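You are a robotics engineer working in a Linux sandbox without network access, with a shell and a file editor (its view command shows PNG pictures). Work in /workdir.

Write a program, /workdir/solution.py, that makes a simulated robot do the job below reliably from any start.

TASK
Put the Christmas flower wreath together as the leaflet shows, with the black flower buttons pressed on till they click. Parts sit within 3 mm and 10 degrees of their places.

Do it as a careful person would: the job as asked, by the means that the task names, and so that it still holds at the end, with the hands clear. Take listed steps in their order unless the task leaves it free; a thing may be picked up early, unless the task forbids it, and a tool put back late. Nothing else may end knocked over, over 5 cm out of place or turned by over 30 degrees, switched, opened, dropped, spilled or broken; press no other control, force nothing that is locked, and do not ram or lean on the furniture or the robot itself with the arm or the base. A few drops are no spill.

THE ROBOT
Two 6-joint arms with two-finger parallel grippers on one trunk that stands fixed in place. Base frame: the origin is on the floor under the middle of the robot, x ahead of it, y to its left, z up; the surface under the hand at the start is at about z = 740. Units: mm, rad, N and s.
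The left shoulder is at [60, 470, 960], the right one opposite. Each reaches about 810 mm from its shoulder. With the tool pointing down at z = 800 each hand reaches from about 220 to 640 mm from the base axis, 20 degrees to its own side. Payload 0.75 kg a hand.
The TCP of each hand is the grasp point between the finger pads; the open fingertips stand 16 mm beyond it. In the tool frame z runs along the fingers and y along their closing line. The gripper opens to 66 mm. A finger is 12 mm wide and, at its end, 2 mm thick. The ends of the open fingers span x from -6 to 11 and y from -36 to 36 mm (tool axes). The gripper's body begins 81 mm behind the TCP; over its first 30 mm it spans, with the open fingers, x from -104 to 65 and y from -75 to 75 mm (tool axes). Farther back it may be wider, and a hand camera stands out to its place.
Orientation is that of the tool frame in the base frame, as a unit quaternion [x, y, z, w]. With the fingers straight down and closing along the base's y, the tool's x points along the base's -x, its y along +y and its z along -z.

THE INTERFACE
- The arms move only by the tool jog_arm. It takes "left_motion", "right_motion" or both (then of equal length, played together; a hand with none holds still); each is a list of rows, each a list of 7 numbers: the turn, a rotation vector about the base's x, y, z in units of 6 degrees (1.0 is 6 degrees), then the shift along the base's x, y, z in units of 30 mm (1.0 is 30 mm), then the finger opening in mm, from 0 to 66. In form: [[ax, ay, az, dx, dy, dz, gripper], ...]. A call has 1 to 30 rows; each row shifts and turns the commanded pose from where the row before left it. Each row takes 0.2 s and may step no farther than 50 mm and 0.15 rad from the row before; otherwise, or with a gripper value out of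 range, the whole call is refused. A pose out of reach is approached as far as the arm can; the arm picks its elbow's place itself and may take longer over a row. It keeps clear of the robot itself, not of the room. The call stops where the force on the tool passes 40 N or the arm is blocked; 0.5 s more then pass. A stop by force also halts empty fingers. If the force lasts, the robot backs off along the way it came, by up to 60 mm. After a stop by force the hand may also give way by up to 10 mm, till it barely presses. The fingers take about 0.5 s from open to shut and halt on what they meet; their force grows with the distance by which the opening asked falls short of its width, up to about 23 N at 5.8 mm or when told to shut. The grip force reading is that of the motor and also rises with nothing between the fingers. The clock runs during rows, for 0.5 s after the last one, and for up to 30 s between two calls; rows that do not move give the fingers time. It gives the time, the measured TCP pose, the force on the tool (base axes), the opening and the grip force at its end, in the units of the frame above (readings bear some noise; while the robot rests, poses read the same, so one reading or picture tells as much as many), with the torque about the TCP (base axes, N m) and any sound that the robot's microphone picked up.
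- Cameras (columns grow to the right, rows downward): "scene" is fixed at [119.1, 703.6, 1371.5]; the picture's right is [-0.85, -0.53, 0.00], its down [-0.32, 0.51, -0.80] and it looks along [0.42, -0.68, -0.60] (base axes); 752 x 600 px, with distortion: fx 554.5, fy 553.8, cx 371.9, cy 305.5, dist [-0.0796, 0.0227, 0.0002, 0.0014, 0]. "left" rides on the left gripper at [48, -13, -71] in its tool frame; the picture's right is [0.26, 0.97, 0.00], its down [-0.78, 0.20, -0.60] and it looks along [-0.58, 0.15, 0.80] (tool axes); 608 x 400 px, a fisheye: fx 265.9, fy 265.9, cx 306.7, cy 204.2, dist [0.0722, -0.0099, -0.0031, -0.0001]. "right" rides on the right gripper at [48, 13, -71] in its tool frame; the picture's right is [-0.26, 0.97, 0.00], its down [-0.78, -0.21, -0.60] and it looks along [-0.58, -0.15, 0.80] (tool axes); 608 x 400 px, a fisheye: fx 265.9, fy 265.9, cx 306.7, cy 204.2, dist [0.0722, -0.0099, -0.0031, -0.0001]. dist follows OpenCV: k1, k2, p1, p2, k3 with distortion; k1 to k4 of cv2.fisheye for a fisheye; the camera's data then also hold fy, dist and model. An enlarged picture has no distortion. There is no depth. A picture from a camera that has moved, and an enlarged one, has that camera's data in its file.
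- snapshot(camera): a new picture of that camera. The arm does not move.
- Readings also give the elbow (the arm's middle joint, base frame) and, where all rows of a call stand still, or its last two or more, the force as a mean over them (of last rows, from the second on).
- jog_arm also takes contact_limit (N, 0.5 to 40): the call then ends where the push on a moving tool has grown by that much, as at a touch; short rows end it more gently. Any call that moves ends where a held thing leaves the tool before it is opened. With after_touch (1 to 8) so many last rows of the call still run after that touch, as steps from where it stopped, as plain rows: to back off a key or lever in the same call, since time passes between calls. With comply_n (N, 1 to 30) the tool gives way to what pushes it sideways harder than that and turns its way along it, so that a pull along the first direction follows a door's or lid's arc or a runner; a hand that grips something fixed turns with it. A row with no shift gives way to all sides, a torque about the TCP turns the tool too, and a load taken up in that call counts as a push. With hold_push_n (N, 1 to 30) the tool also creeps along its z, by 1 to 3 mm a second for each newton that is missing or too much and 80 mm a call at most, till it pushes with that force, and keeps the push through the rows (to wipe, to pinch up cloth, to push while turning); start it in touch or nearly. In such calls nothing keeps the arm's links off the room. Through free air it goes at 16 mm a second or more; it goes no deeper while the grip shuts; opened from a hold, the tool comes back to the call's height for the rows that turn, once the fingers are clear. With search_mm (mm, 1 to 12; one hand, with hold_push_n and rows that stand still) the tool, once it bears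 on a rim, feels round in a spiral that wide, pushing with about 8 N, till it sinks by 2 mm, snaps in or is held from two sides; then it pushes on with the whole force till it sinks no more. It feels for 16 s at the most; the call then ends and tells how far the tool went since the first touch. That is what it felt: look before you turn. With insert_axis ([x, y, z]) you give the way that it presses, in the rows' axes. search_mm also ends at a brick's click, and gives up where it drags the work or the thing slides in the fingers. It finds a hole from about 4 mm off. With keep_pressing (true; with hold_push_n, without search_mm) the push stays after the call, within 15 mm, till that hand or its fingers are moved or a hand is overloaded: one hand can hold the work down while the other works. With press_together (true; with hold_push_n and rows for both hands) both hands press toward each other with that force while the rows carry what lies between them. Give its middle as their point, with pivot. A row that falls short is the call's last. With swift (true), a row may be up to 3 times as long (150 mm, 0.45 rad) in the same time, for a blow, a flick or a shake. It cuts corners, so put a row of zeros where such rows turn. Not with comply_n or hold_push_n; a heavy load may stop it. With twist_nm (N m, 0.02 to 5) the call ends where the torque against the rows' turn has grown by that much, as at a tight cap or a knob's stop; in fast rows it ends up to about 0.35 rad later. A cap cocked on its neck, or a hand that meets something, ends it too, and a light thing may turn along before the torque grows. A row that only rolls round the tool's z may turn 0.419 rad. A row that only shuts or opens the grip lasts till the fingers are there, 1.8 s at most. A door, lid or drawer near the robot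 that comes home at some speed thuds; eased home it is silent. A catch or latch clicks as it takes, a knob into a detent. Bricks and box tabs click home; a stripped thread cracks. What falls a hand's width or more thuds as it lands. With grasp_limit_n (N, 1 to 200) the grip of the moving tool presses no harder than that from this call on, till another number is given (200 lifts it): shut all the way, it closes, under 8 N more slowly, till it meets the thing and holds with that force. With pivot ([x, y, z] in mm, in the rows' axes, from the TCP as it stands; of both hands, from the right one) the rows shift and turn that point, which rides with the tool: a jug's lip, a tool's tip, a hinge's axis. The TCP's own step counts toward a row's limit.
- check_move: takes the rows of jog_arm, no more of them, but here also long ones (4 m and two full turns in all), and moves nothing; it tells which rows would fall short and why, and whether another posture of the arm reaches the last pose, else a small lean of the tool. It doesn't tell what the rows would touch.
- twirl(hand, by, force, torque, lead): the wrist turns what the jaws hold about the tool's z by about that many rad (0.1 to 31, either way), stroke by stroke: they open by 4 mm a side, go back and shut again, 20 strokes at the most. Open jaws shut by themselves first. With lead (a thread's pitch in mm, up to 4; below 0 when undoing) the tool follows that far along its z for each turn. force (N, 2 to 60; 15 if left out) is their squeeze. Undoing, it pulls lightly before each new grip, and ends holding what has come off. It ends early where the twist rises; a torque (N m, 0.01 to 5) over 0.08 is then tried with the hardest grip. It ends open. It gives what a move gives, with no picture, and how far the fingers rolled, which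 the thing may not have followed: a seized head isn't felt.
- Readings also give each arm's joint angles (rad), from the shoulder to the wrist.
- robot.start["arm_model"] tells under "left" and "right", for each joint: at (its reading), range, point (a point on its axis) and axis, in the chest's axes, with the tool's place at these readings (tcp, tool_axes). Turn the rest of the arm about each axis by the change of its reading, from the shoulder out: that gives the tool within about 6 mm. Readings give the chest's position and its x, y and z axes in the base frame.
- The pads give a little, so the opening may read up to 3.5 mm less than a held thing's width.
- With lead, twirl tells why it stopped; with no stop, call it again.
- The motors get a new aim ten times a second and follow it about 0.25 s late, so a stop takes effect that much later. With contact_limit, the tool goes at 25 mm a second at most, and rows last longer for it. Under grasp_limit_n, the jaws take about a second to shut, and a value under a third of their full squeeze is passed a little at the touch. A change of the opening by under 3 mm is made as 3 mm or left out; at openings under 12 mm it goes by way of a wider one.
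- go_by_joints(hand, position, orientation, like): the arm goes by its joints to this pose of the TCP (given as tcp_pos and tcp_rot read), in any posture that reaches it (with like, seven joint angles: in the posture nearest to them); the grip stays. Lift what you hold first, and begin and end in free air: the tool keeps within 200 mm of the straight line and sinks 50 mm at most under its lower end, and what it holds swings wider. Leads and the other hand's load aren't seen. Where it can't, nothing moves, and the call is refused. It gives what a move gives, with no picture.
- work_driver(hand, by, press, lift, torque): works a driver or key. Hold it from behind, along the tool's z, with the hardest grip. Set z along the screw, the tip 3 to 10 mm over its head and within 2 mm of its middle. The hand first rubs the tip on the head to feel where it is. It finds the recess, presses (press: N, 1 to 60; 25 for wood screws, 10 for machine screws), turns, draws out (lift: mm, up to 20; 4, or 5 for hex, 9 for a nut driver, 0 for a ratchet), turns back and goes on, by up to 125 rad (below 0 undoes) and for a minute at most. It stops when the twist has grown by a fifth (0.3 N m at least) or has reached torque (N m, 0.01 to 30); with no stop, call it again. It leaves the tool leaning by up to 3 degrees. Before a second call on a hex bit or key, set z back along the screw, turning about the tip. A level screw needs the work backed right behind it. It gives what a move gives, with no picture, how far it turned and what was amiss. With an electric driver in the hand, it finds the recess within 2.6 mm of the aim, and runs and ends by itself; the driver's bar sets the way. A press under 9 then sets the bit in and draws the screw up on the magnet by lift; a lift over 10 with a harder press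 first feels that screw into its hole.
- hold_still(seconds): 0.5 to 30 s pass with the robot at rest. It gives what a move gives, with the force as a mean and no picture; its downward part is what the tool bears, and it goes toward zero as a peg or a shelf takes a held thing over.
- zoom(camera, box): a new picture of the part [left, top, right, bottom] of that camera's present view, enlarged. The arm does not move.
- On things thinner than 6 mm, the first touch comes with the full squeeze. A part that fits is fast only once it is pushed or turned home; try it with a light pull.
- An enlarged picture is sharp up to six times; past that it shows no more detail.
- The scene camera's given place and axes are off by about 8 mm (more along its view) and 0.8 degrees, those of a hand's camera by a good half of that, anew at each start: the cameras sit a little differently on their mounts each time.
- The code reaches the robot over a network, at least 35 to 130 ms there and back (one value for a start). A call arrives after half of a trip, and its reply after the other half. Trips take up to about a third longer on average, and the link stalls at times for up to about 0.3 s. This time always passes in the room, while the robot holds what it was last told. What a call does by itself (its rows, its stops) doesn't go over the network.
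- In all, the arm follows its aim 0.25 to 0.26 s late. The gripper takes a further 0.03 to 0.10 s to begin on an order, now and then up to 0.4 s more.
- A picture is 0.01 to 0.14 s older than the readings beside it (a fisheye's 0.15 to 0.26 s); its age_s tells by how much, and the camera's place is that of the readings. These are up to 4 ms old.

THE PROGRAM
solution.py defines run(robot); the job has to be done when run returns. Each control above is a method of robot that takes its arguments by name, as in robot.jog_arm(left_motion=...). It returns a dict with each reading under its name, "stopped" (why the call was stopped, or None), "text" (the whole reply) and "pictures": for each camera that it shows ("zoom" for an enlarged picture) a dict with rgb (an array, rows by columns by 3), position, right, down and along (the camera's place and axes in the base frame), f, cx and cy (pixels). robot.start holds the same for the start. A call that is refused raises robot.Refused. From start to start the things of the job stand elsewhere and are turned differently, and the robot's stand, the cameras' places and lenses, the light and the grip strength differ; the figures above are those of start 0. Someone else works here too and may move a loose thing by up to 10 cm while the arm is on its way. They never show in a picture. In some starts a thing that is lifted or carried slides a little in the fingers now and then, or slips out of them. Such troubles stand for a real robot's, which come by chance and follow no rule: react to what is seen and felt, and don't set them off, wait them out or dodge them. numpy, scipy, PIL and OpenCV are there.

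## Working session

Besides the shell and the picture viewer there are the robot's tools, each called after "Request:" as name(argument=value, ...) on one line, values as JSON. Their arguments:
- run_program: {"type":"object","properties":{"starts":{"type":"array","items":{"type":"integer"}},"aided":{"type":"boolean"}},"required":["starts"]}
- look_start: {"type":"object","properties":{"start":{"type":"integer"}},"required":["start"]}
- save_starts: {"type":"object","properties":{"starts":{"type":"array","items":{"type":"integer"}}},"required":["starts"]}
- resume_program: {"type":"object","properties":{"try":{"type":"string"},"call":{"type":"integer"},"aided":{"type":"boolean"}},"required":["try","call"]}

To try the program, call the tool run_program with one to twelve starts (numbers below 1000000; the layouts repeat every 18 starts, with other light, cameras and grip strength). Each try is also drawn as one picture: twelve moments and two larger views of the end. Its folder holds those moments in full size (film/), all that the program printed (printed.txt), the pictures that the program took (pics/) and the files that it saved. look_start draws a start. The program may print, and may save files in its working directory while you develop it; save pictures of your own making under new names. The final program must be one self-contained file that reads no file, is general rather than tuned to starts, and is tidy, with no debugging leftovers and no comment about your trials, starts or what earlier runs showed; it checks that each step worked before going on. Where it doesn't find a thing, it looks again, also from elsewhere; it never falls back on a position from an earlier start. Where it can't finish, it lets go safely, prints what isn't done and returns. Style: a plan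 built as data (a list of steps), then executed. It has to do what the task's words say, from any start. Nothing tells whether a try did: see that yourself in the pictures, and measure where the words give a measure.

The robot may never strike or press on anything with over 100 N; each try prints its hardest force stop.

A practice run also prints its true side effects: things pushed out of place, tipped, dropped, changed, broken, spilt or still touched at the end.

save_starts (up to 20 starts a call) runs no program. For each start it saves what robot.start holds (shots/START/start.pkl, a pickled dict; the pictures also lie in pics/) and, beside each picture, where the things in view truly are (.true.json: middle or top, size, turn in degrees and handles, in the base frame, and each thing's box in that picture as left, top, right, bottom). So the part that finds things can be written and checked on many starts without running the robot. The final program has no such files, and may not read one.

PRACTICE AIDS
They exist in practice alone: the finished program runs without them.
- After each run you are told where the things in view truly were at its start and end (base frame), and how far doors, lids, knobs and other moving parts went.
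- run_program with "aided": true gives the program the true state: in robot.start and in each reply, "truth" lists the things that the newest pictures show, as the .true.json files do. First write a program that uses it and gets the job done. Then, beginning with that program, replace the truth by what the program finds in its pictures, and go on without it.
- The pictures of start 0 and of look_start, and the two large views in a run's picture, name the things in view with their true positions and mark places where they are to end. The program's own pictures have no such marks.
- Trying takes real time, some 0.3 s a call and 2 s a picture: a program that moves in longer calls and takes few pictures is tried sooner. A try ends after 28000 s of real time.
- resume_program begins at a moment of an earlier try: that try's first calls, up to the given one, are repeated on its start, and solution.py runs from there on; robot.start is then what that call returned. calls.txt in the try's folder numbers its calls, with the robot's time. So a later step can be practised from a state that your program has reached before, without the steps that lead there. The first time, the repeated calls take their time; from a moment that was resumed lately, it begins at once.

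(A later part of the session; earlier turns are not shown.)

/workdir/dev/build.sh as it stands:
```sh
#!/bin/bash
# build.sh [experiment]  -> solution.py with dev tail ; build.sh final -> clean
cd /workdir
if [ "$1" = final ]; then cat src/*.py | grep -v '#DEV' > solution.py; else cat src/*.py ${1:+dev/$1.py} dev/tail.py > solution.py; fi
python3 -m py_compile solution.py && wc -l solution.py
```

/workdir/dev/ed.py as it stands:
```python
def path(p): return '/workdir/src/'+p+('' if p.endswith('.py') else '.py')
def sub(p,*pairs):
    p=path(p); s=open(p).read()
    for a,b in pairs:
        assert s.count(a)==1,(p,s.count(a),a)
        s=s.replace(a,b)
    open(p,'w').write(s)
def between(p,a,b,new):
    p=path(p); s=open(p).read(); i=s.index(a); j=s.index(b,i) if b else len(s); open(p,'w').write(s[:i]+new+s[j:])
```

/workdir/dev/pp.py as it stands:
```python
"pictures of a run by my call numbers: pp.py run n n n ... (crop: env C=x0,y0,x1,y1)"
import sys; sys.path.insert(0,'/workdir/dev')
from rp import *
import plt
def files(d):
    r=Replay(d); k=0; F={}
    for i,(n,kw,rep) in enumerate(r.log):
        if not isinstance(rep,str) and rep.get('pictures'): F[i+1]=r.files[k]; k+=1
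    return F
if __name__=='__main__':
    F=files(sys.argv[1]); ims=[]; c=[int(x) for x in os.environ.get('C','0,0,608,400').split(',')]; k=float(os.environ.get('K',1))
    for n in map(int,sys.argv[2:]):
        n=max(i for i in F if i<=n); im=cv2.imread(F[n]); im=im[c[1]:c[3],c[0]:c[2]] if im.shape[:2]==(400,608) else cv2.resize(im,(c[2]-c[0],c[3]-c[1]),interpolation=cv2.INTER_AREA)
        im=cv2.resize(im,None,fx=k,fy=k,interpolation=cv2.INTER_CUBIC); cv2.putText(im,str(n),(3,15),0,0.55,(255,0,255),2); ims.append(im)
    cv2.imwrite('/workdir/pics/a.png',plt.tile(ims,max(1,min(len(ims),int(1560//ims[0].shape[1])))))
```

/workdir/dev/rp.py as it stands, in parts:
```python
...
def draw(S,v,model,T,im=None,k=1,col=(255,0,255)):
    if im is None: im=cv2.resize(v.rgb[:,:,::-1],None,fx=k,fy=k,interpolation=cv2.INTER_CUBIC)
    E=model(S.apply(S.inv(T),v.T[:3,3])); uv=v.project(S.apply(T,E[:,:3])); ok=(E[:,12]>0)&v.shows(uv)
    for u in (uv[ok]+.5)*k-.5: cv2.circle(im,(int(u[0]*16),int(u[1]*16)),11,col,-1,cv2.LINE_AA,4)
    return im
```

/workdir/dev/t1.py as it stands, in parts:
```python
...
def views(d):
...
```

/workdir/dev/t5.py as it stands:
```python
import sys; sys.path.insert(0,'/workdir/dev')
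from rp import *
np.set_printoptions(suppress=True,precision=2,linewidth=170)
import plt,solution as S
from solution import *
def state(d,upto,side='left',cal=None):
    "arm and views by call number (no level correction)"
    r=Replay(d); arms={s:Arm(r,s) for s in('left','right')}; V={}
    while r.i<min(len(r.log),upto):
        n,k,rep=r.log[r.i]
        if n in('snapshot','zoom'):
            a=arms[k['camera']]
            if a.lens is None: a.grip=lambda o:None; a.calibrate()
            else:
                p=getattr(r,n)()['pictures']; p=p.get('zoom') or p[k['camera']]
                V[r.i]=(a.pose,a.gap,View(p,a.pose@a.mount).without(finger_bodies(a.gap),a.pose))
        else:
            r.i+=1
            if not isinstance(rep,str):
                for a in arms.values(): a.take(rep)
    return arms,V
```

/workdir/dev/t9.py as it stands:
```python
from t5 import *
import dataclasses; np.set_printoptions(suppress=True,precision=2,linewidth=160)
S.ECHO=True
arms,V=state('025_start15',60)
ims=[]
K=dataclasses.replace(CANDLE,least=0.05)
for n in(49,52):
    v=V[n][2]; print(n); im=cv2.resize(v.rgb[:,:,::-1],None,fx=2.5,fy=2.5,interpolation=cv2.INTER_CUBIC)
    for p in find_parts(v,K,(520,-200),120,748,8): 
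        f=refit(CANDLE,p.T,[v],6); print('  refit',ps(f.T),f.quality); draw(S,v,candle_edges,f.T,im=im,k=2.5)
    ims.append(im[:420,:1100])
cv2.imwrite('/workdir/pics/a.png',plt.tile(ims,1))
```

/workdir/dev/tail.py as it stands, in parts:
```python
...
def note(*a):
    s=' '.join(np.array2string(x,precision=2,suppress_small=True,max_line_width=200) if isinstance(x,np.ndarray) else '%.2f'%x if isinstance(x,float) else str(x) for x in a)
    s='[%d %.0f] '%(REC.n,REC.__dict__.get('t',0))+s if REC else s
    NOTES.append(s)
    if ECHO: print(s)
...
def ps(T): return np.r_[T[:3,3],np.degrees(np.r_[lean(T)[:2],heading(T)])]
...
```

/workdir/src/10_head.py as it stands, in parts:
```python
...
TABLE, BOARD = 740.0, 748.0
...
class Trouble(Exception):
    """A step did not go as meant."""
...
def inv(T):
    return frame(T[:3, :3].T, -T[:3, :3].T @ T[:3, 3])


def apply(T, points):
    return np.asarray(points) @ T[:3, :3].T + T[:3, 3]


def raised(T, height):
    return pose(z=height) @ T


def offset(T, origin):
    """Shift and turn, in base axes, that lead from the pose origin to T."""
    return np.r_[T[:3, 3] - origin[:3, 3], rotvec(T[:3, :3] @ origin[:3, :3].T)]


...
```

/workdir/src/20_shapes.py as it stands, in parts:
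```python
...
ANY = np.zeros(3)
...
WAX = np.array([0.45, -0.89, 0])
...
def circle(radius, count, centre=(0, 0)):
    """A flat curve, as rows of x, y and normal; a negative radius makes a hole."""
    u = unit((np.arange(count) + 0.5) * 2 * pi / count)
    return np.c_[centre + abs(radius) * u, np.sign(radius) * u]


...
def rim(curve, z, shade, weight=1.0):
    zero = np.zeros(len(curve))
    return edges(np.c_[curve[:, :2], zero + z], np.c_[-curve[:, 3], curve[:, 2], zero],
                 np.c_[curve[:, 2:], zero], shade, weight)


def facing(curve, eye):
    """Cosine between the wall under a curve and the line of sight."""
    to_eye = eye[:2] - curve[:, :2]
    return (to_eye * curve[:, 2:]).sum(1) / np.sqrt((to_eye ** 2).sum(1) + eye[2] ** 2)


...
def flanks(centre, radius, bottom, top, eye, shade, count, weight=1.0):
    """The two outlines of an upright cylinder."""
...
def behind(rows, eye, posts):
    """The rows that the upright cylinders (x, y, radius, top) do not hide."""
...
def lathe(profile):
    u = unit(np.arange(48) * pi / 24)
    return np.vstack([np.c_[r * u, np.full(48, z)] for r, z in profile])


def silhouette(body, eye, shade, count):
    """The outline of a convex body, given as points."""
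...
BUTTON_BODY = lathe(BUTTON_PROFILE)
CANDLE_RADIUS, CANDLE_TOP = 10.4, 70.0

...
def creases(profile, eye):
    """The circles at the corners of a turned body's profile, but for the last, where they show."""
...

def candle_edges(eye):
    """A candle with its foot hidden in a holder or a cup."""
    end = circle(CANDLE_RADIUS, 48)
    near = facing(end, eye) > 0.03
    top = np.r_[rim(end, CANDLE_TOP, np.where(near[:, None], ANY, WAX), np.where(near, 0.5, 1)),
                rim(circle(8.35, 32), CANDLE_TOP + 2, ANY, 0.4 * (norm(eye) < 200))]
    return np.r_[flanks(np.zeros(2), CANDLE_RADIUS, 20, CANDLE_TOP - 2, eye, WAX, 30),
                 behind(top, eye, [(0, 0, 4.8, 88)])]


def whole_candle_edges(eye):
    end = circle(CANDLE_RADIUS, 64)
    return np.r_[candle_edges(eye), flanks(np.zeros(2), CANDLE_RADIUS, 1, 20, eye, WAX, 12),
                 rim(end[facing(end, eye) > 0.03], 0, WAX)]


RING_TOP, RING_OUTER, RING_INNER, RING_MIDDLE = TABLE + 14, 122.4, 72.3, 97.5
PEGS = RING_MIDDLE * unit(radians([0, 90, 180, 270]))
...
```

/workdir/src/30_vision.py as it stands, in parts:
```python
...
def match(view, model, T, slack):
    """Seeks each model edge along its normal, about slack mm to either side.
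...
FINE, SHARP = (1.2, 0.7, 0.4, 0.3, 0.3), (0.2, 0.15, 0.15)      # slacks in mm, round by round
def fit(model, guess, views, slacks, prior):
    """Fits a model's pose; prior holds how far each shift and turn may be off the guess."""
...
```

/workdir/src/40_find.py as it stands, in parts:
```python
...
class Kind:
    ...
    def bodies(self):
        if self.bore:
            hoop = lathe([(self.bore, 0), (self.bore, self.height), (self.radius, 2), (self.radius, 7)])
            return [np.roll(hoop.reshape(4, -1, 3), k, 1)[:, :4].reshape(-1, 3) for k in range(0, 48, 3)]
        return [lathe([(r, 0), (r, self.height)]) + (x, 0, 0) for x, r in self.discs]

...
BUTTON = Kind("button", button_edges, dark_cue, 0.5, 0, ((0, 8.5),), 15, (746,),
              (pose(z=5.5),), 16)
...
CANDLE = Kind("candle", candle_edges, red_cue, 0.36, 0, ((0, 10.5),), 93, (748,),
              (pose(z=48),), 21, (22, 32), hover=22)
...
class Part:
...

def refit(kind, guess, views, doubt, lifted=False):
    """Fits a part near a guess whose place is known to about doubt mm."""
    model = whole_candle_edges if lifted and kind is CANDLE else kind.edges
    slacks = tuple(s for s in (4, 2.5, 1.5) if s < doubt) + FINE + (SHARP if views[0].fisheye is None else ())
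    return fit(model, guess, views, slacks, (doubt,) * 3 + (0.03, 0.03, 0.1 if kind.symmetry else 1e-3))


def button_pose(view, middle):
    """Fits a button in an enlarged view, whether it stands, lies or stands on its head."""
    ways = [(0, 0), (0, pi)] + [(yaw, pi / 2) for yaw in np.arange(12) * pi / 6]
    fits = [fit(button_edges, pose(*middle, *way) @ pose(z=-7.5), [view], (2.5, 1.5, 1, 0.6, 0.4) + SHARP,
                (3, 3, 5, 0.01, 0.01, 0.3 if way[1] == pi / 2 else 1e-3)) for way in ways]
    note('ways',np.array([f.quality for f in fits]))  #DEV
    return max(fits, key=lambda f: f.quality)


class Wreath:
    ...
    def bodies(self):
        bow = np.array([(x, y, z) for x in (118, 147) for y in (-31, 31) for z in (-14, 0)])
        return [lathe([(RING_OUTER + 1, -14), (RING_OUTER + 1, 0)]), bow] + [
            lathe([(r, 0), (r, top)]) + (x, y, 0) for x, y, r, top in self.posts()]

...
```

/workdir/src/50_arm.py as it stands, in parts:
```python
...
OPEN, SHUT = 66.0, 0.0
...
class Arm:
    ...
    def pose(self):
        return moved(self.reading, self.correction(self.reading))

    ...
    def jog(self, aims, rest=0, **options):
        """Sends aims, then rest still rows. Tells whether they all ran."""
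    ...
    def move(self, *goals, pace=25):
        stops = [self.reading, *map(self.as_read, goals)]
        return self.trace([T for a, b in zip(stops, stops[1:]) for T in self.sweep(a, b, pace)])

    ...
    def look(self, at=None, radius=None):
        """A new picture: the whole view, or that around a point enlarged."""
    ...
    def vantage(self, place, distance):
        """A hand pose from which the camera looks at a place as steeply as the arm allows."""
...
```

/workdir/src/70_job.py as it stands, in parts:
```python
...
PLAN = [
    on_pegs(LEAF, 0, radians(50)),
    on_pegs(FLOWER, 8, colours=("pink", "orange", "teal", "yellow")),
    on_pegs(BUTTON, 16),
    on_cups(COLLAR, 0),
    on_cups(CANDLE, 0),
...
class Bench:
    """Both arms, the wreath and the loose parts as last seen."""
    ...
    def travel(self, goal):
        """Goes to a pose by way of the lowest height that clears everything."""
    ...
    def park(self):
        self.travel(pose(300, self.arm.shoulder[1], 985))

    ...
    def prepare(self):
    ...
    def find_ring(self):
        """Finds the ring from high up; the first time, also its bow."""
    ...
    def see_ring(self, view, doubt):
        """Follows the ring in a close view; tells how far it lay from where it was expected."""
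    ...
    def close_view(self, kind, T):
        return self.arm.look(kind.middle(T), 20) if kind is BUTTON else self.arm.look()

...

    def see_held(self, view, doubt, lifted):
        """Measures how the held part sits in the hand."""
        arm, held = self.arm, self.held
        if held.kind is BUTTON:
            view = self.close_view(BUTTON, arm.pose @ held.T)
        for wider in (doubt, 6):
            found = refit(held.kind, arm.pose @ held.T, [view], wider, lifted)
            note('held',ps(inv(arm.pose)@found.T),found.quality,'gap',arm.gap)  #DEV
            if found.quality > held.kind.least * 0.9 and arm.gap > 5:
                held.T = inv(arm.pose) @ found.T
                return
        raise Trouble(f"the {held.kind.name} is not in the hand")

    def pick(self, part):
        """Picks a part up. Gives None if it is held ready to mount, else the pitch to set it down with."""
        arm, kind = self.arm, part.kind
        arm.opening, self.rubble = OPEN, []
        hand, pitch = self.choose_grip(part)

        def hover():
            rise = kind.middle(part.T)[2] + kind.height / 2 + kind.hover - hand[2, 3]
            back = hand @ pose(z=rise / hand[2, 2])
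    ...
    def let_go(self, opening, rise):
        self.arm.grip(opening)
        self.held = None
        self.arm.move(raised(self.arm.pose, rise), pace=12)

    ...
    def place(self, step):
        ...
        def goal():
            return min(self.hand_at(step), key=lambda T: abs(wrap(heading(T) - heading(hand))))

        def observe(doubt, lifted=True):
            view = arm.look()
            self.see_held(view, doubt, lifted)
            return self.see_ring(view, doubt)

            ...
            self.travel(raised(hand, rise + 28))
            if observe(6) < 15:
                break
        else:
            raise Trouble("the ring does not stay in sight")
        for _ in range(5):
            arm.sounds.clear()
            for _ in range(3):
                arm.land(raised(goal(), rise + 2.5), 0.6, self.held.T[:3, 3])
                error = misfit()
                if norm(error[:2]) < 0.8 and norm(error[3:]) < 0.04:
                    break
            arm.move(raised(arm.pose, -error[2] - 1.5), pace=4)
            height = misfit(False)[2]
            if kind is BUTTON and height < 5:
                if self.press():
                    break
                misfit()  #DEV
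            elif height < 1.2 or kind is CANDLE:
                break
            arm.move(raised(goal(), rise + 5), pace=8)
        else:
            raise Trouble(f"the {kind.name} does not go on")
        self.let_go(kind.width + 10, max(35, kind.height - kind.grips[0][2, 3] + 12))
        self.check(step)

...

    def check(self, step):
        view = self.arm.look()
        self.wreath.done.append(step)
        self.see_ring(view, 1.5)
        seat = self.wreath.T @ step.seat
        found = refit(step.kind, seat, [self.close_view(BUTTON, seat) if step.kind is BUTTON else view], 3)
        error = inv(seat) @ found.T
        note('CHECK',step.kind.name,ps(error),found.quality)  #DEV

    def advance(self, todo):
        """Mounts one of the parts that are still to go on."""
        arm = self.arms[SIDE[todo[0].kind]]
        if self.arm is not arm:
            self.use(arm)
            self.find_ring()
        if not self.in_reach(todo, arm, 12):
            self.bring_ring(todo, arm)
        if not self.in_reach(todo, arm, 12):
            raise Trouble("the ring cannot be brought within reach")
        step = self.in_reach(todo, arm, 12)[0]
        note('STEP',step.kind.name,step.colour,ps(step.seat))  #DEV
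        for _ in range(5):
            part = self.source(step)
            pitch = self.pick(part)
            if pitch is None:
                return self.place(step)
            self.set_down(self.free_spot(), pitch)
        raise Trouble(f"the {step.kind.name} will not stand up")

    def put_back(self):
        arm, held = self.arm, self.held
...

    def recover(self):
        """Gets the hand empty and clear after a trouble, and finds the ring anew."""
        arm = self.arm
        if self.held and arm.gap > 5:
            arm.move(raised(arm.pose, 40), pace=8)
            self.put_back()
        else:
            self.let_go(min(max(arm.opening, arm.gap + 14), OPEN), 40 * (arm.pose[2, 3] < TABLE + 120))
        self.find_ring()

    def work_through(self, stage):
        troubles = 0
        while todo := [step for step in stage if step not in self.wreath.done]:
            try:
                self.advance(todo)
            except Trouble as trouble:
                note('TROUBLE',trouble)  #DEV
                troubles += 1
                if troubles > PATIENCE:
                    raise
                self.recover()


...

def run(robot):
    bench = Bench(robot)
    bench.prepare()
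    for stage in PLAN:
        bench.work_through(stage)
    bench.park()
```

View /workdir/runs/028_start0/film.png

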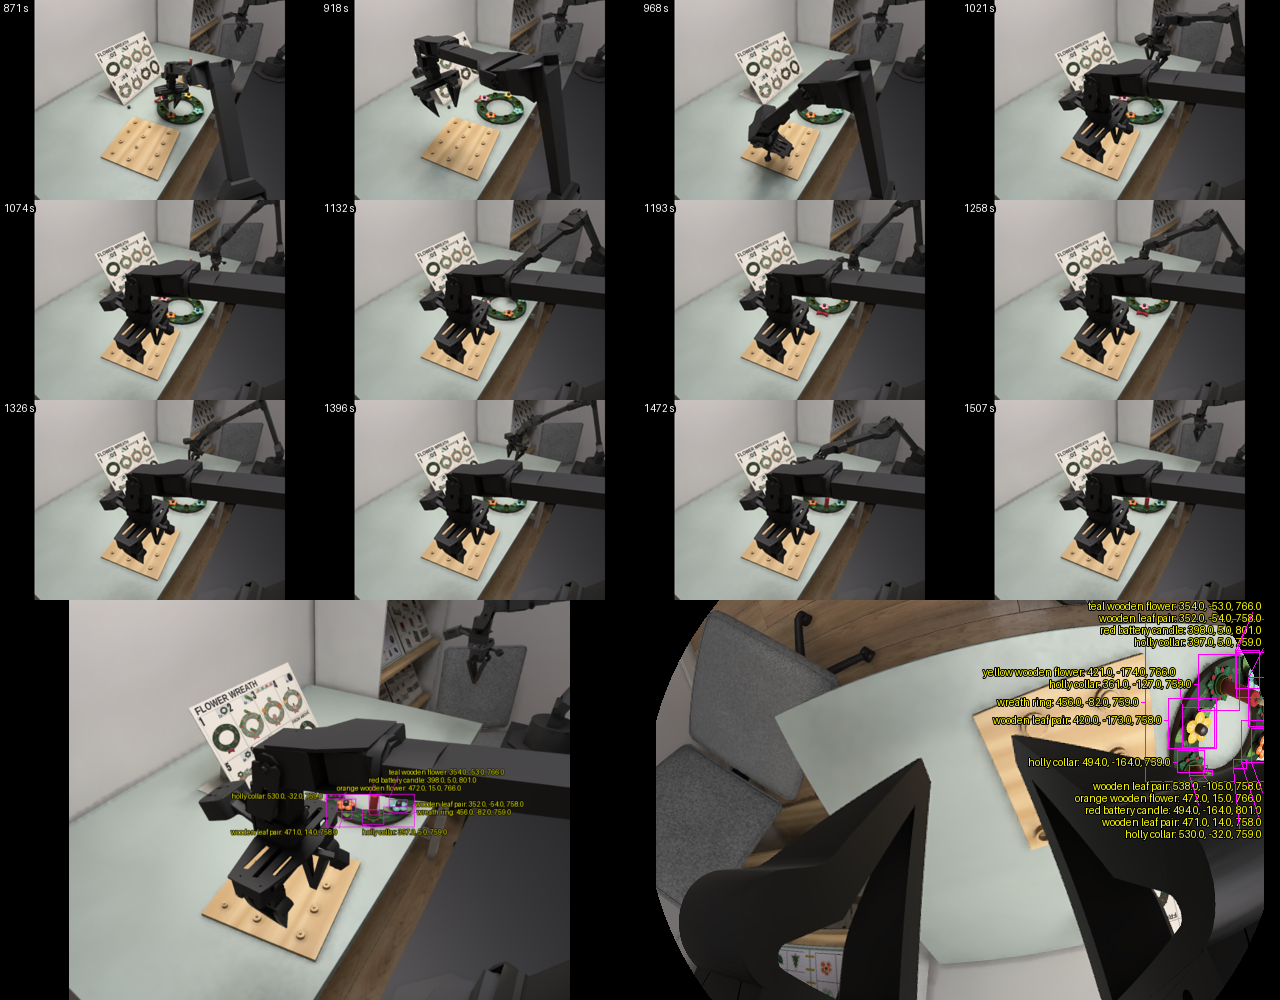

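```bash
cd /workdir && grep -E "^\[(9[0-9]|10[0-5]|22[0-9]|27[0-9]|28[0-9]) " runs/028_start0/notes.txt | cut -c1-130; python3 dev/pp.py 028_start0 95 229 275 287
```

```text
[90 1156] land [-0.04 -0.24 -0.51 -0.02  0.66  1.46] [ 1.71 -1.27  1.31  2.05 -4.67 -0.54]
[91 1156] at grip [-0.21 -0.44  0.9 ] [-0.44 -0.08 -0.33] 0.75
[92 1157] gap 47.70
[93 1159] pose cost 0.22 5
[95 1162] held [-0.74  0.4  -0.52 -0.35 -0.75 -1.23] 0.26 gap 47.40
[95 1162] held [-0.74  0.4  -0.52 -0.35 -0.75 -1.23] 0.26 gap 47.40
[95 1162] TROUBLE the collar is not in the hand
[98 1169] land [ 0.97 -0.29  2.48 -4.31 -4.58 -2.1 ] [ 2.1  -1.38  2.3   0.32 -6.51 -1.38]
[99 1172] land [ 0.33 -1.18  3.4  -0.83 -1.82 -0.04] [ 2.23 -1.85  3.66 -0.01 -7.23 -1.4 ]
[100 1174] land [ 0.76 -0.71  3.11  0.01  0.04 -2.  ] [ 2.53 -2.14  4.9  -0.01 -7.22 -2.2 ]
[101 1177] land [ 0.08  0.01 -0.11 -3.5  -2.93  5.93] [ 2.56 -2.13  4.86 -1.41 -8.39  0.17]
[105 1183] ring [425.45 -82.19 754.06  -0.02   0.02 102.82] q 0.86 501 marks 244 332 [0.11 0.11 0.26 0.33 0.34 0.14]
[105 1183] STEP collar None [-68.94  68.94   0.     0.     0.   135.  ]
[105 1183] pose cost 0.33 5
[220 1369] gap 19.50
[221 1371] pose cost 2.69 16
[223 1375] held [-17.5   -0.68 -45.06  -0.51  21.62 -44.86] 0.49 gap 19.50
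[223 1375] ring [445.65 -79.98 754.61   0.41   0.25 -16.52] q 0.83 170 marks 105 140 [0.22 0.14 0.5  0.36 0.4  0.23]
[224 1378] land [-1.96 -0.8  -0.18  1.46 10.05  4.62] [ 2.29 -2.8   2.49  1.19 -0.56  2.01]
[225 1380] land [-1.13 -0.54  0.22 -2.03  5.22 -3.74] [ 1.84 -3.01  2.58  0.38  1.53  0.52]
[226 1383] land [-0.7  -0.86 -0.56  2.67  4.31  5.26] [ 1.56 -3.36  2.35  1.45  3.25  2.62]
[227 1386] land [ 0.3  -0.66  0.33 -1.39  0.05  0.68] [ 1.68 -3.62  2.49  0.89  3.27  2.89]
[228 1388] land [-1.13  0.06 -1.65 -0.39 -2.77 -1.04] [ 1.22 -3.59  1.82  0.74  2.17  2.48]
[229 1388] held [-18.02  -0.09 -45.04   0.09  22.5  -44.98] 0.27 gap 19.50
[229 1388] held [-17.71  -0.23 -47.68  -0.13  20.44 -44.92] 0.38 gap 19.50
[229 1388] ring [446.22 -80.61 754.6    0.22   0.09 -16.66] q 0.79 113 marks 58 83 [0.24 0.14 0.37 0.31 0.41 0.29]
[229 1388] misfit [-0.36  0.52 14.05] [ 0.68 -1.18  0.09]
[270 1458] land [-1.55 -0.98 -1.8   0.25 -1.06  2.78] [ 2.16 -4.17  1.05 -0.22  0.9   6.26]
[271 1461] land [-1.12 -0.23 -4.53 -4.66  0.01 -5.26] [ 1.72 -4.26 -0.76 -2.08  0.9   4.16]
[272 1464] land [-0.48 -0.78 -1.5   1.7   5.72 -1.95] [ 1.53 -4.58 -1.36 -1.4   3.19  3.37]
[273 1467] land [-2.14  0.37 -1.4   1.7   5.72 -1.95] [ 0.67 -4.43 -1.92 -0.72  5.48  2.59]
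[274 1470] land [-0.79  0.07 -2.    1.93  1.34 -2.03] [ 0.35 -4.4  -2.72  0.05  6.01  1.78]
[275 1470] held [-19.01  -0.32 -45.29  -0.38  22.83  -0.22] 0.42 gap 19.50
[275 1470] ring [444.55 -80.3  753.97   0.26   0.12 -15.86] q 0.87 99 marks 56 67 [0.17 0.24 0.34 0.38 0.34 0.23]
[275 1470] misfit [-1.37  0.13 15.61] [-1.18  1.06 -0.02]
[276 1472] land [-1.43 -0.82 -2.53 -3.51  6.16  0.75] [-0.22 -4.73 -3.73 -1.35  8.47  2.08]
[277 1475] land [-0.24 -1.25 -2.71 -1.89  1.08  2.85] [-0.32 -5.23 -4.82 -2.11  8.91  3.22]
[278 1478] land [ 0.61 -0.26  2.52  1.33 -4.32 -2.41] [-0.07 -5.33 -3.81 -1.58  7.18  2.26]
[279 1480] land [ 0.24  0.4   1.7   1.49  1.92 -0.27] [ 0.02 -5.17 -3.13 -0.98  7.94  2.15]
[280 1483] land [-0.09 -0.78 -0.61 -1.09  0.91 -0.83] [-0.01 -5.48 -3.37 -1.42  8.31  1.81]
[281 1483] held [-18.47  -0.09 -45.79   0.19  23.3   -0.33] 0.42 gap 19.50
[281 1483] ring [444.62 -80.94 753.81  -0.04   0.13 -15.89] q 0.90 114 marks 75 87 [0.16 0.2  0.35 0.35 0.34 0.21]
[281 1483] misfit [ 0.94 -0.11 18.08] [ 0.19  0.66 -0.02]
[282 1486] land [-0.99 -0.32 -0.07  1.54  0.65  0.  ] [-0.41 -5.61 -3.4  -0.8   8.57  1.82]
[283 1488] land [ 0.84  1.86 -1.7  -3.84  3.   -1.07] [-0.07 -4.87 -4.08 -2.34  9.77  1.39]
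[284 1491] land [ 0.69  0.62  0.75  3.24 -0.53  1.02] [ 0.2  -4.62 -3.78 -1.04  9.56  1.8 ]
[285 1493] land [-0.18 -1.61 -0.2  -8.88 -1.82  2.3 ] [ 0.13 -5.26 -3.86 -4.6   8.83  2.71]
[286 1496] land [ 0.6  -0.02  1.76  4.25 -3.11  1.17] [ 0.37 -5.27 -3.15 -2.9   7.58  3.18]
[287 1496] held [-18.22  -0.01 -46.09   0.38  23.14  -0.37] 0.44 gap 19.50
[287 1496] ring [445.03 -80.84 754.21   0.02  -0.09 -15.98] q 0.91 117 marks 77 87 [0.15 0.21 0.35 0.36 0.34 0.22]
[287 1496] misfit [ 0.66  0.4  19.41] [0.47 0.25 0.18]
[289 1498] held [-18.35  -0.13 -44.92  -0.01  22.01  -0.28] 0.58 gap 19.50
[289 1498] ring [445.28 -80.52 754.11   0.17   0.01 -15.99] q 0.81 95 marks 58 70 [0.16 0.24 0.32 0.34 0.32 0.21]
[289 1498] misfit [ 0.84 -0.14  0.77] [ 0.8  -0.64  0.68]
```

View /workdir/pics/a.png

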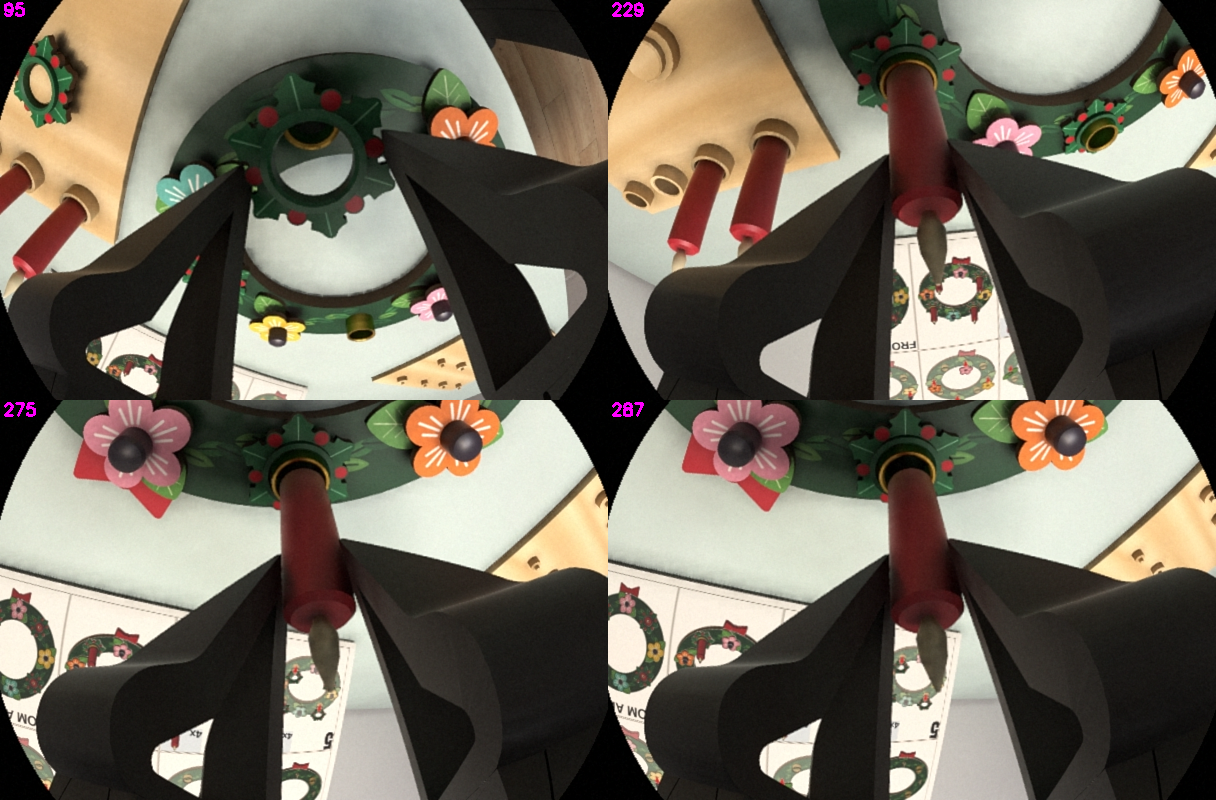

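```bash
cd /workdir/dev && cat > t10.py <<'EOF'
from t5 import *
arms,V=state('028_start0',300)
ims=[]
def gam(v,k): return cv2.resize(np.uint8(255*(v.rgb[:,:,::-1]/255.)**0.6),None,fx=k,fy=k,interpolation=cv2.INTER_CUBIC)
hand,gap,v=V[95]
for p in(0,-8,8,-16,16):
    f=fit(collar_edges,hand@pose(0,0,-1,0,radians(p)),[v],(4,2.5,1.5)+FINE,(6,6,6,.08,.08,.15)); print(p,ps(inv(hand)@f.T),f.quality)
    if p==0: ims.append(draw(S,v,collar_edges,f.T,im=gam(v,3),k=3)[120:820,620:1250])
for n in(229,287,206):
    hand,gap,v=V[n]
    f=refit(CANDLE,hand@pose(-18,0,-45,0,radians(22)),[v],6,True); print(ps(inv(hand)@f.T),f.quality)
    if n!=206: ims.append(draw(S,v,whole_candle_edges,f.T,im=gam(v,3),k=3)[120:820,780:1150])
cv2.imwrite('/workdir/pics/a.png',np.hstack(ims))
EOF
python3 t10.py
```

```text
0 [  1.66  -0.18  -5.18  -0.62 -13.2   -0.21] 0.7905424902707955
-8 [  1.68  -0.19  -5.21  -0.62 -13.36  -0.2 ] 0.7899400996870264
8 [  1.64  -0.18  -5.14  -0.63 -13.02  -0.22] 0.7907723720269279
-16 [  1.71  -0.19  -5.24  -0.61 -13.55  -0.19] 0.7855614213243854
16 [-2.04  0.42  2.92 -2.21 12.1  -2.37] 0.17813502682270624
[-17.71  -0.21 -47.71  -0.1   20.46   0.14] 0.3752611251583417
[-21.31  -0.57 -42.13  -0.56  21.75   0.14] 0.378267766469234
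[-18.11  -0.8  -43.19  -0.79  22.8    0.05] 0.4365981279870636
```

View /workdir/pics/a.png

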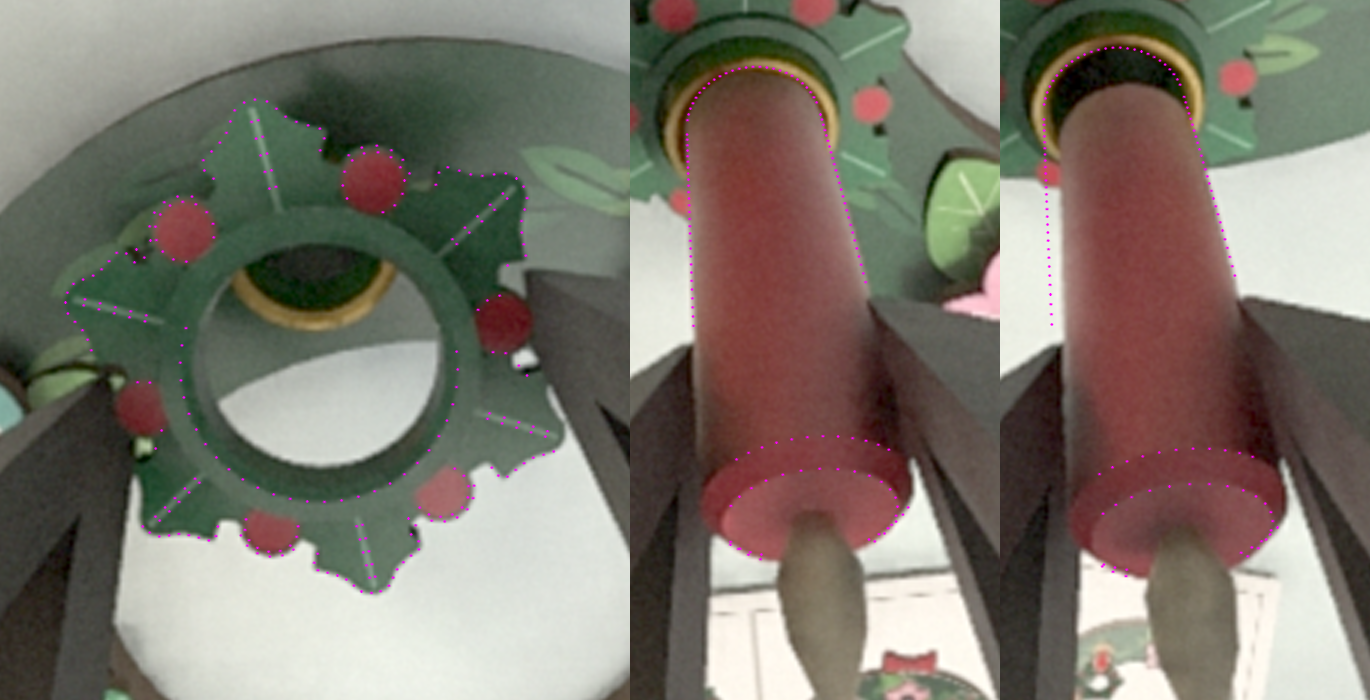

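```bash
cd /workdir/dev && cat > t11.py <<'EOF'
from t5 import *
arms,V=state('028_start0',300); _,W=state('025_start15',60)
def mk(p):
    body=lathe([(2,73),(p[0],p[1]),(p[2],p[3]),(0.55,p[4])])
    def model(eye):
        end=circle(p[5],64); near=facing(end,eye)>0.03
        fl=silhouette(body,eye,ANY,30)
        top=np.r_[rim(end,p[6],ANY),rim(circle(p[7],40),p[8],ANY)]
        return np.r_[flanks(np.zeros(2),p[5],1,68,eye,ANY,30),rim(end[near],0,ANY),behind(top,eye,[(0,0,4.8,88)]),fl[fl[:,2]>75]]
    return model
p=np.array([4.2,79,3,86,93,10.4,70,8.35,72])
data=[]
for n in(201,223,245,268,287,206,275):
    hand,gap,v=V[n]
    f=max((fit(mk(p),hand@pose(-18+dx,0,-45+dz,0,radians(22)),[v],FINE,(2,1,2,.02,.03,1e-3)) for dx in(-1,1) for dz in(-1.5,0,1.5)),key=lambda f:f.quality)
    print(ps(inv(hand)@f.T),f.quality); data.append([v,f.T,hand])
def score(p,sl,keep=False):
    q=[]
    for d in data:
        f=fit(mk(p),d[1],[d[0]],(sl*1.4,sl,sl),(2,2,2,0.03,0.03,1e-3)); m=match(d[0],mk(p),f.T,sl); q.append((m[:,7]*m[:,8]*np.exp(-2*m[:,3]**2)).sum()/m[:,8].sum())
        if keep: d[1]=f.T
    return -np.mean(q)
for st,sl in((1,.5),(.5,.4),(.25,.3)):
  best=score(p,sl,True)
  for it in range(3):
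    for e in list(np.eye(9))+[np.array([0,1,0,1,1,0,1,0,1])]:
        for s in(st,-st):
            q=p+s*e*[.3,1,.3,1,.7,.15,.5,.3,.5]; c=score(q,sl)
            if c<best: best,p=c,q; score(p,sl,True)
  print(p,best)
for d in data: print(ps(inv(d[2])@d[1]))
def gam(v,k): return cv2.resize(np.uint8(255*(v.rgb[:,:,::-1]/255.)**0.6),None,fx=k,fy=k,interpolation=cv2.INTER_CUBIC)
cv2.imwrite('/workdir/pics/a.png',np.hstack([draw(S,v,mk(p),T,im=gam(v,3),k=3)[140:920,800:1120] for v,T,_ in data[:5]]))
EOF
python3 t11.py
```

```text
Traceback (most recent call last):
  File "/workdir/dev/t11.py", line 14, in <module>
    hand,gap,v=V[n]
               ~^^^
KeyError: 201
```

View /workdir/pics/a.png

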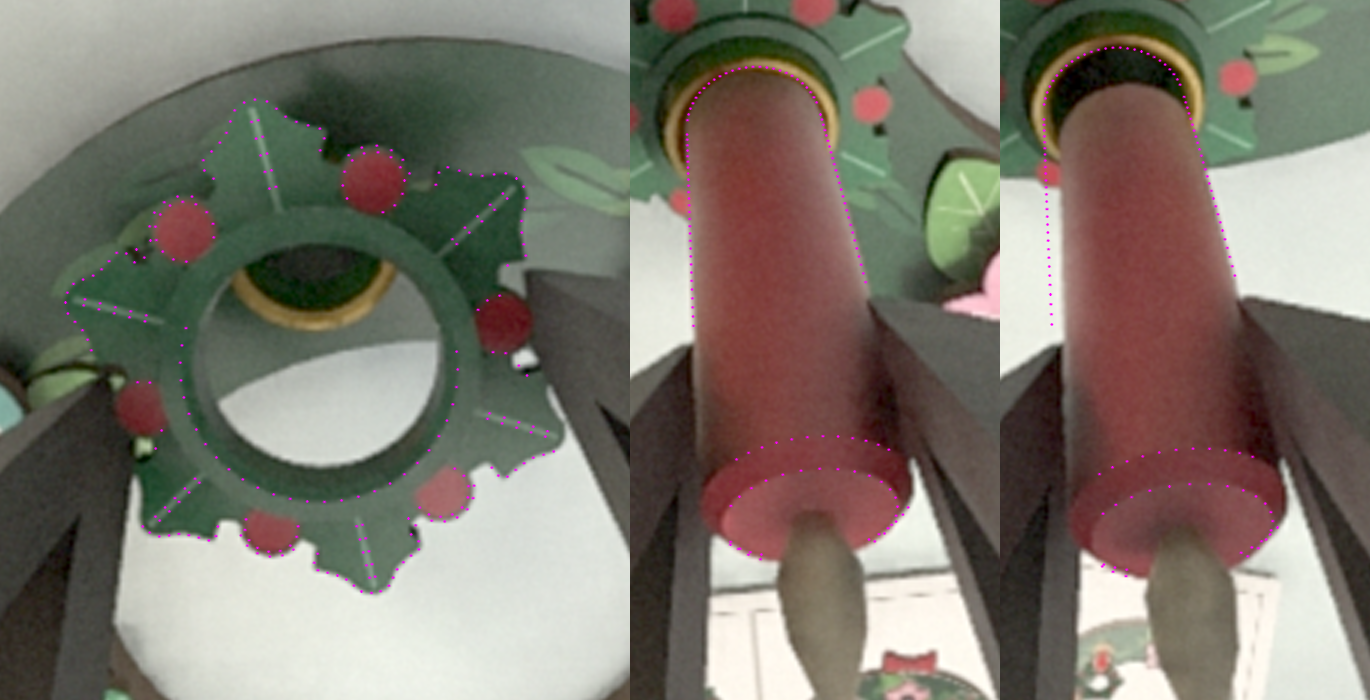

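```bash
cd /workdir/dev && grep "held \[-1" ../runs/028_start0/notes.txt | cut -d' ' -f1 | tr -d '[' | uniq | tr '\n' ' '; sed -i 's/(201,223,245,268,287,206,275)/(202,223,246,269,287,206,275)/' t11.py; python3 t11.py
```

```text
202 206 208 223 229 231 246 252 254 269 275 281 287 289 [-16.6   -0.96 -43.87  -0.95  21.73   0.15] 0.7473027156676428
[-17.95  -0.38 -44.59  -0.32  21.71   0.07] 0.6919729134511622
[-17.34  -0.37 -43.52  -0.31  21.81   0.07] 0.7289006911223022
[-18.4   -0.35 -44.84  -0.29  21.74   0.07] 0.7538772101053949
[-15.1   -0.33 -45.98  -0.3   18.04   0.37] 0.7460463863004017
[-16.52  -0.91 -44.02  -0.89  21.76   0.13] 0.7321744868497715
[-18.87  -0.49 -43.92  -0.55  20.57   0.22] 0.5401158087166126
[ 4.2  79.    3.   86.   93.   10.4  70.5   8.35 72.5 ] -0.6876285449922905
[ 4.05 78.    3.15 85.5  92.65 10.4  70.5   8.2  72.25] -0.6615673112908051
[ 4.05 78.25  3.15 85.25 92.83 10.4  70.62  8.2  72.25] -0.6138594030230881
[-16.58  -1.01 -43.4   -1.11  20.82   0.19]
[-17.93  -0.27 -44.31  -0.34  20.96   0.12]
[-17.19  -0.4  -43.15  -0.47  20.84   0.16]
[-18.33  -0.33 -44.43  -0.39  20.9    0.15]
[-15.04  -0.3  -45.57  -0.36  17.29   0.45]
[-16.51  -0.98 -43.47  -1.07  20.78   0.22]
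[-18.84  -0.58 -44.04  -0.57  19.98   0.27]
```

View /workdir/pics/a.png

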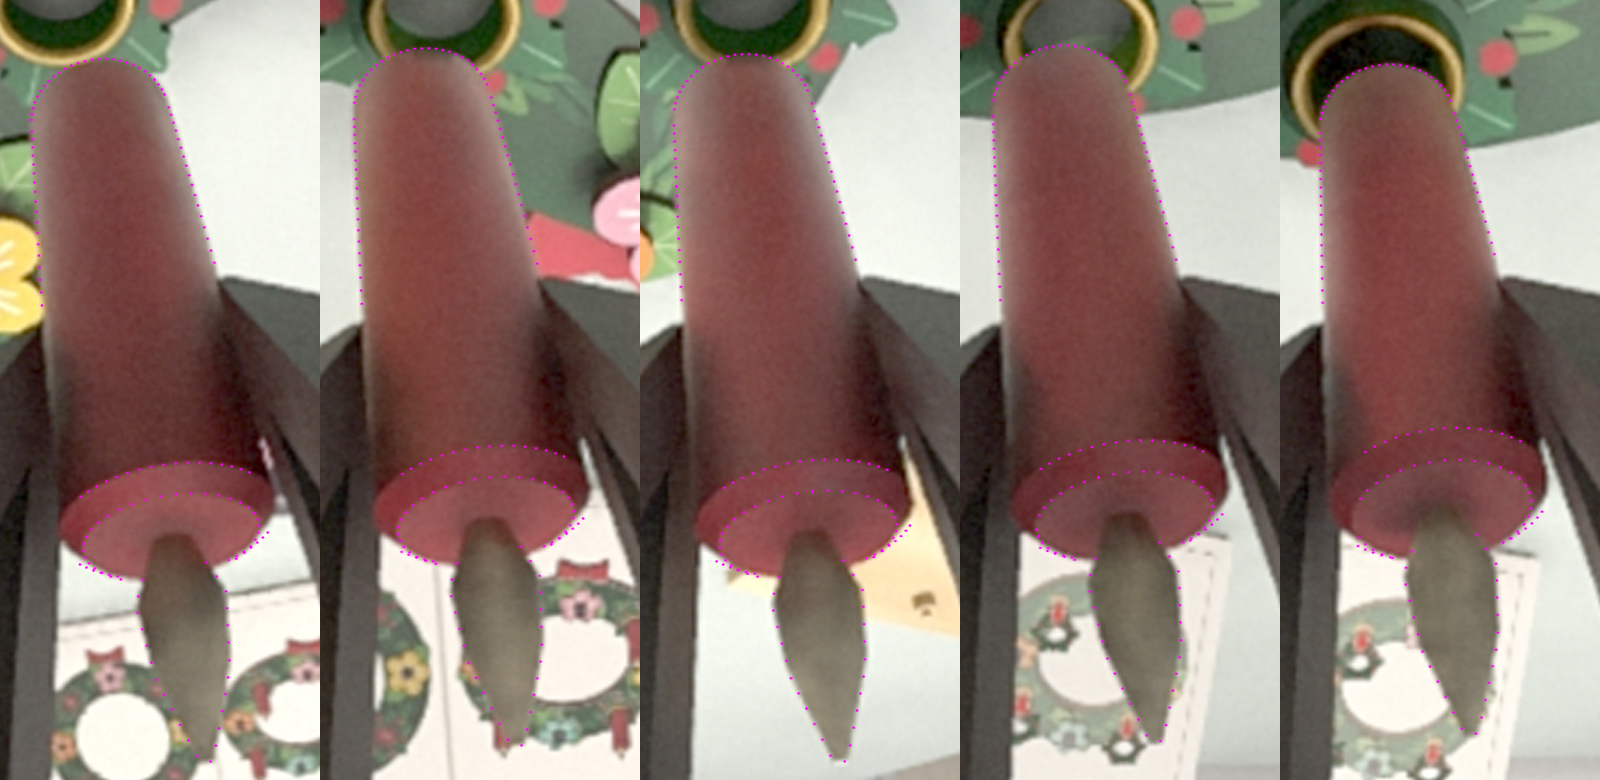

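```bash
cd /workdir/dev && python3 - <<'EOF'
from ed import *
sub('20_shapes',('CANDLE_RADIUS, CANDLE_TOP = 10.4, 70.0','''CANDLE_RADIUS, CANDLE_TOP = 10.4, 70.5
CANDLE_PROFILE = np.array([(CANDLE_RADIUS, 0), (CANDLE_RADIUS, CANDLE_TOP), (8.2, 72.3), (2, 72.3)])
FLAME_BODY = lathe([(2, 73), (4.05, 78.2), (3.15, 85.3), (0.55, 92.9)])'''))
between('20_shapes','def candle_edges','RING_TOP, RING_OUTER','''def whole_candle_edges(eye, shade=ANY):
    flame = silhouette(FLAME_BODY, eye, ANY, 30)
    return np.r_[flanks(np.zeros(2), CANDLE_RADIUS, 1, CANDLE_TOP - 2, eye, shade, 36), flame[flame[:, 2] > 75],
                 behind(creases(CANDLE_PROFILE, eye), eye, [(0, 0, 4.8, 88)])]


def candle_edges(eye):
    """A candle with its foot hidden in a holder or a cup."""
    rows = whole_candle_edges(eye, WAX)
    return rows[rows[:, 2] > 20]


''')
between('40_find','def refit','def button_pose','''def refit(kind, guess, views, doubt, lifted=False, tilt=0.03):
    """Fits a part near a guess whose place is known to about doubt mm."""
    model = whole_candle_edges if lifted and kind is CANDLE else kind.edges
    slacks = tuple(s for s in (4, 2.5, 1.5) if s < doubt) + FINE + (SHARP if views[0].fisheye is None else ())
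    return fit(model, guess, views, slacks, (doubt,) * 3 + (tilt, tilt, 0.12 if kind.symmetry else 1e-3))


''')
between('70_job','    def see_held','    def pick','''    def see_held(self, view, lifted=True):
        """Measures how the held part sits in the hand, where it may have slid or turned."""
        arm, held, kind = self.arm, self.held, self.held.kind
        if kind is BUTTON:
            view = self.close_view(BUTTON, arm.pose @ held.T)
        found = refit(kind, arm.pose @ held.T, [view], 2, lifted)
        if found.quality < 0.6:
            slides = [pose(x, 0, z, pitch=pitch) for x, z in ((0, 0), (0, -6), (5, -3), (-5, -3))
                      for pitch in (0, -0.25, 0.25)]
            slid = max((refit(kind, arm.pose @ slide @ held.T, [view], 5, lifted, 0.1) for slide in slides),
                       key=lambda f: f.quality)
            note('slid?',found.quality,slid.quality)  #DEV
            found = slid if slid.quality > found.quality + 0.08 else found
        note('held',ps(inv(arm.pose)@found.T),found.quality,'gap',arm.gap)  #DEV
        if found.quality < kind.least or arm.gap < 5:
            raise Trouble(f"the {kind.name} is not in the hand")
        held.T = inv(arm.pose) @ found.T

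''')
sub('70_job',('self.see_held(view, doubt, lifted)','self.see_held(view, lifted)'),
('raised(goal(), rise + 2.5), 0.6','raised(goal(), rise + (4 if kind is CANDLE else 2.5)), 0.6'),
('''            elif height < 1.2 or kind is CANDLE:''','''            elif height < (4 if kind is CANDLE else 1.2):'''))
between('70_job','    def check(self','    def advance','''    def check(self, step):
        """Counts a step as done if its part is seen to sit in its place."""
        kind, view = step.kind, self.arm.look()
        self.wreath.done.append(step)
        if self.see_ring(view, 1.5) == np.inf:
            self.travel(self.arm.vantage(apply(self.wreath.T, step.seat[:3, 3]), 190))
            view = self.arm.look()
            self.see_ring(view, 6)
        seat = self.wreath.T @ step.seat
        found = refit(kind, seat, [self.close_view(kind, seat) if kind is BUTTON else view], 3)
        error = offset(found.T, seat)
        note('CHECK',step.kind.name,ps(inv(seat)@found.T),found.quality)  #DEV
        if found.quality < kind.least or norm(error[:3]) > 2.8 or norm(error[3:]) > radians(8):
            self.wreath.done.remove(step)
            self.parts.append(Part(kind, seat, step.colour))
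            raise Trouble(f"the {kind.name} does not sit in its place")

''')
between('70_job','def run(robot)',None,'''def run(robot):
    bench = Bench(robot)
    try:
        bench.prepare()
        for stage in PLAN:
            bench.work_through(stage)
    except (Trouble, robot.Refused) as trouble:
        print(f"Stopped, because {trouble}.")
    bench.withdraw()
    missing = [step for stage in PLAN for step in stage if step not in bench.wreath.done]
    for step in missing:
        print(f"Not mounted: {step.colour or 'a'} {step.kind.name}")
    if not missing:
        print("The wreath is complete.")
''')
between('70_job','    def recover','    def work_through','''    def empty_hand(self):
        arm = self.arm
        if self.held and arm.gap > 5:
            arm.move(raised(arm.pose, 40), pace=8)
            try:
                return self.put_back()
            except Trouble as trouble:
                note('TROUBLE in put_back',trouble)  #DEV
                if arm.gap > 5:
                    self.lower_until_touch()
        self.let_go(min(max(arm.opening, arm.gap + 14), OPEN), 40 * (arm.pose[2, 3] < TABLE + 120))

    def lower_until_touch(self):
        arm = self.arm
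        bottom = min(apply(arm.pose @ self.held.T, body)[:, 2].min() for body in self.held.kind.bodies())
        arm.jog([raised(arm.aim, TABLE - bottom)], contact_limit=6)

    def withdraw(self):
        """Leaves both hands empty and clear of the work."""
        try:
            self.empty_hand()
            self.park()
        except (Trouble, self.robot.Refused) as trouble:
            print(f"The {self.arm.side} arm is not parked, because {trouble}.")

''')
sub('70_job',('''                self.recover()
''','''                self.empty_hand()
                self.find_ring()
'''))
EOF
./build.sh; python3 t9.py | grep -v refit; nproc
```

```text
1816 solution.py
49
found candle None [ 511.86 -293.39  747.14   -0.16   -0.52   -0.  ] 0.73
found candle None [ 521.89 -236.51  745.89   -0.06   -0.49   -0.  ] 0.65
found candle None [ 531.17 -179.31  745.43   -0.45   -0.48    0.  ] 0.64
found candle None [ 540.89 -124.06  744.51   -1.34   -0.48   -0.  ] 0.61
52
found candle None [ 539.21 -123.21  740.69   -0.92   -1.34    0.  ] 0.80
found candle None [ 529.04 -180.16  743.67   -1.26   -1.42   -0.  ] 0.73
2
```

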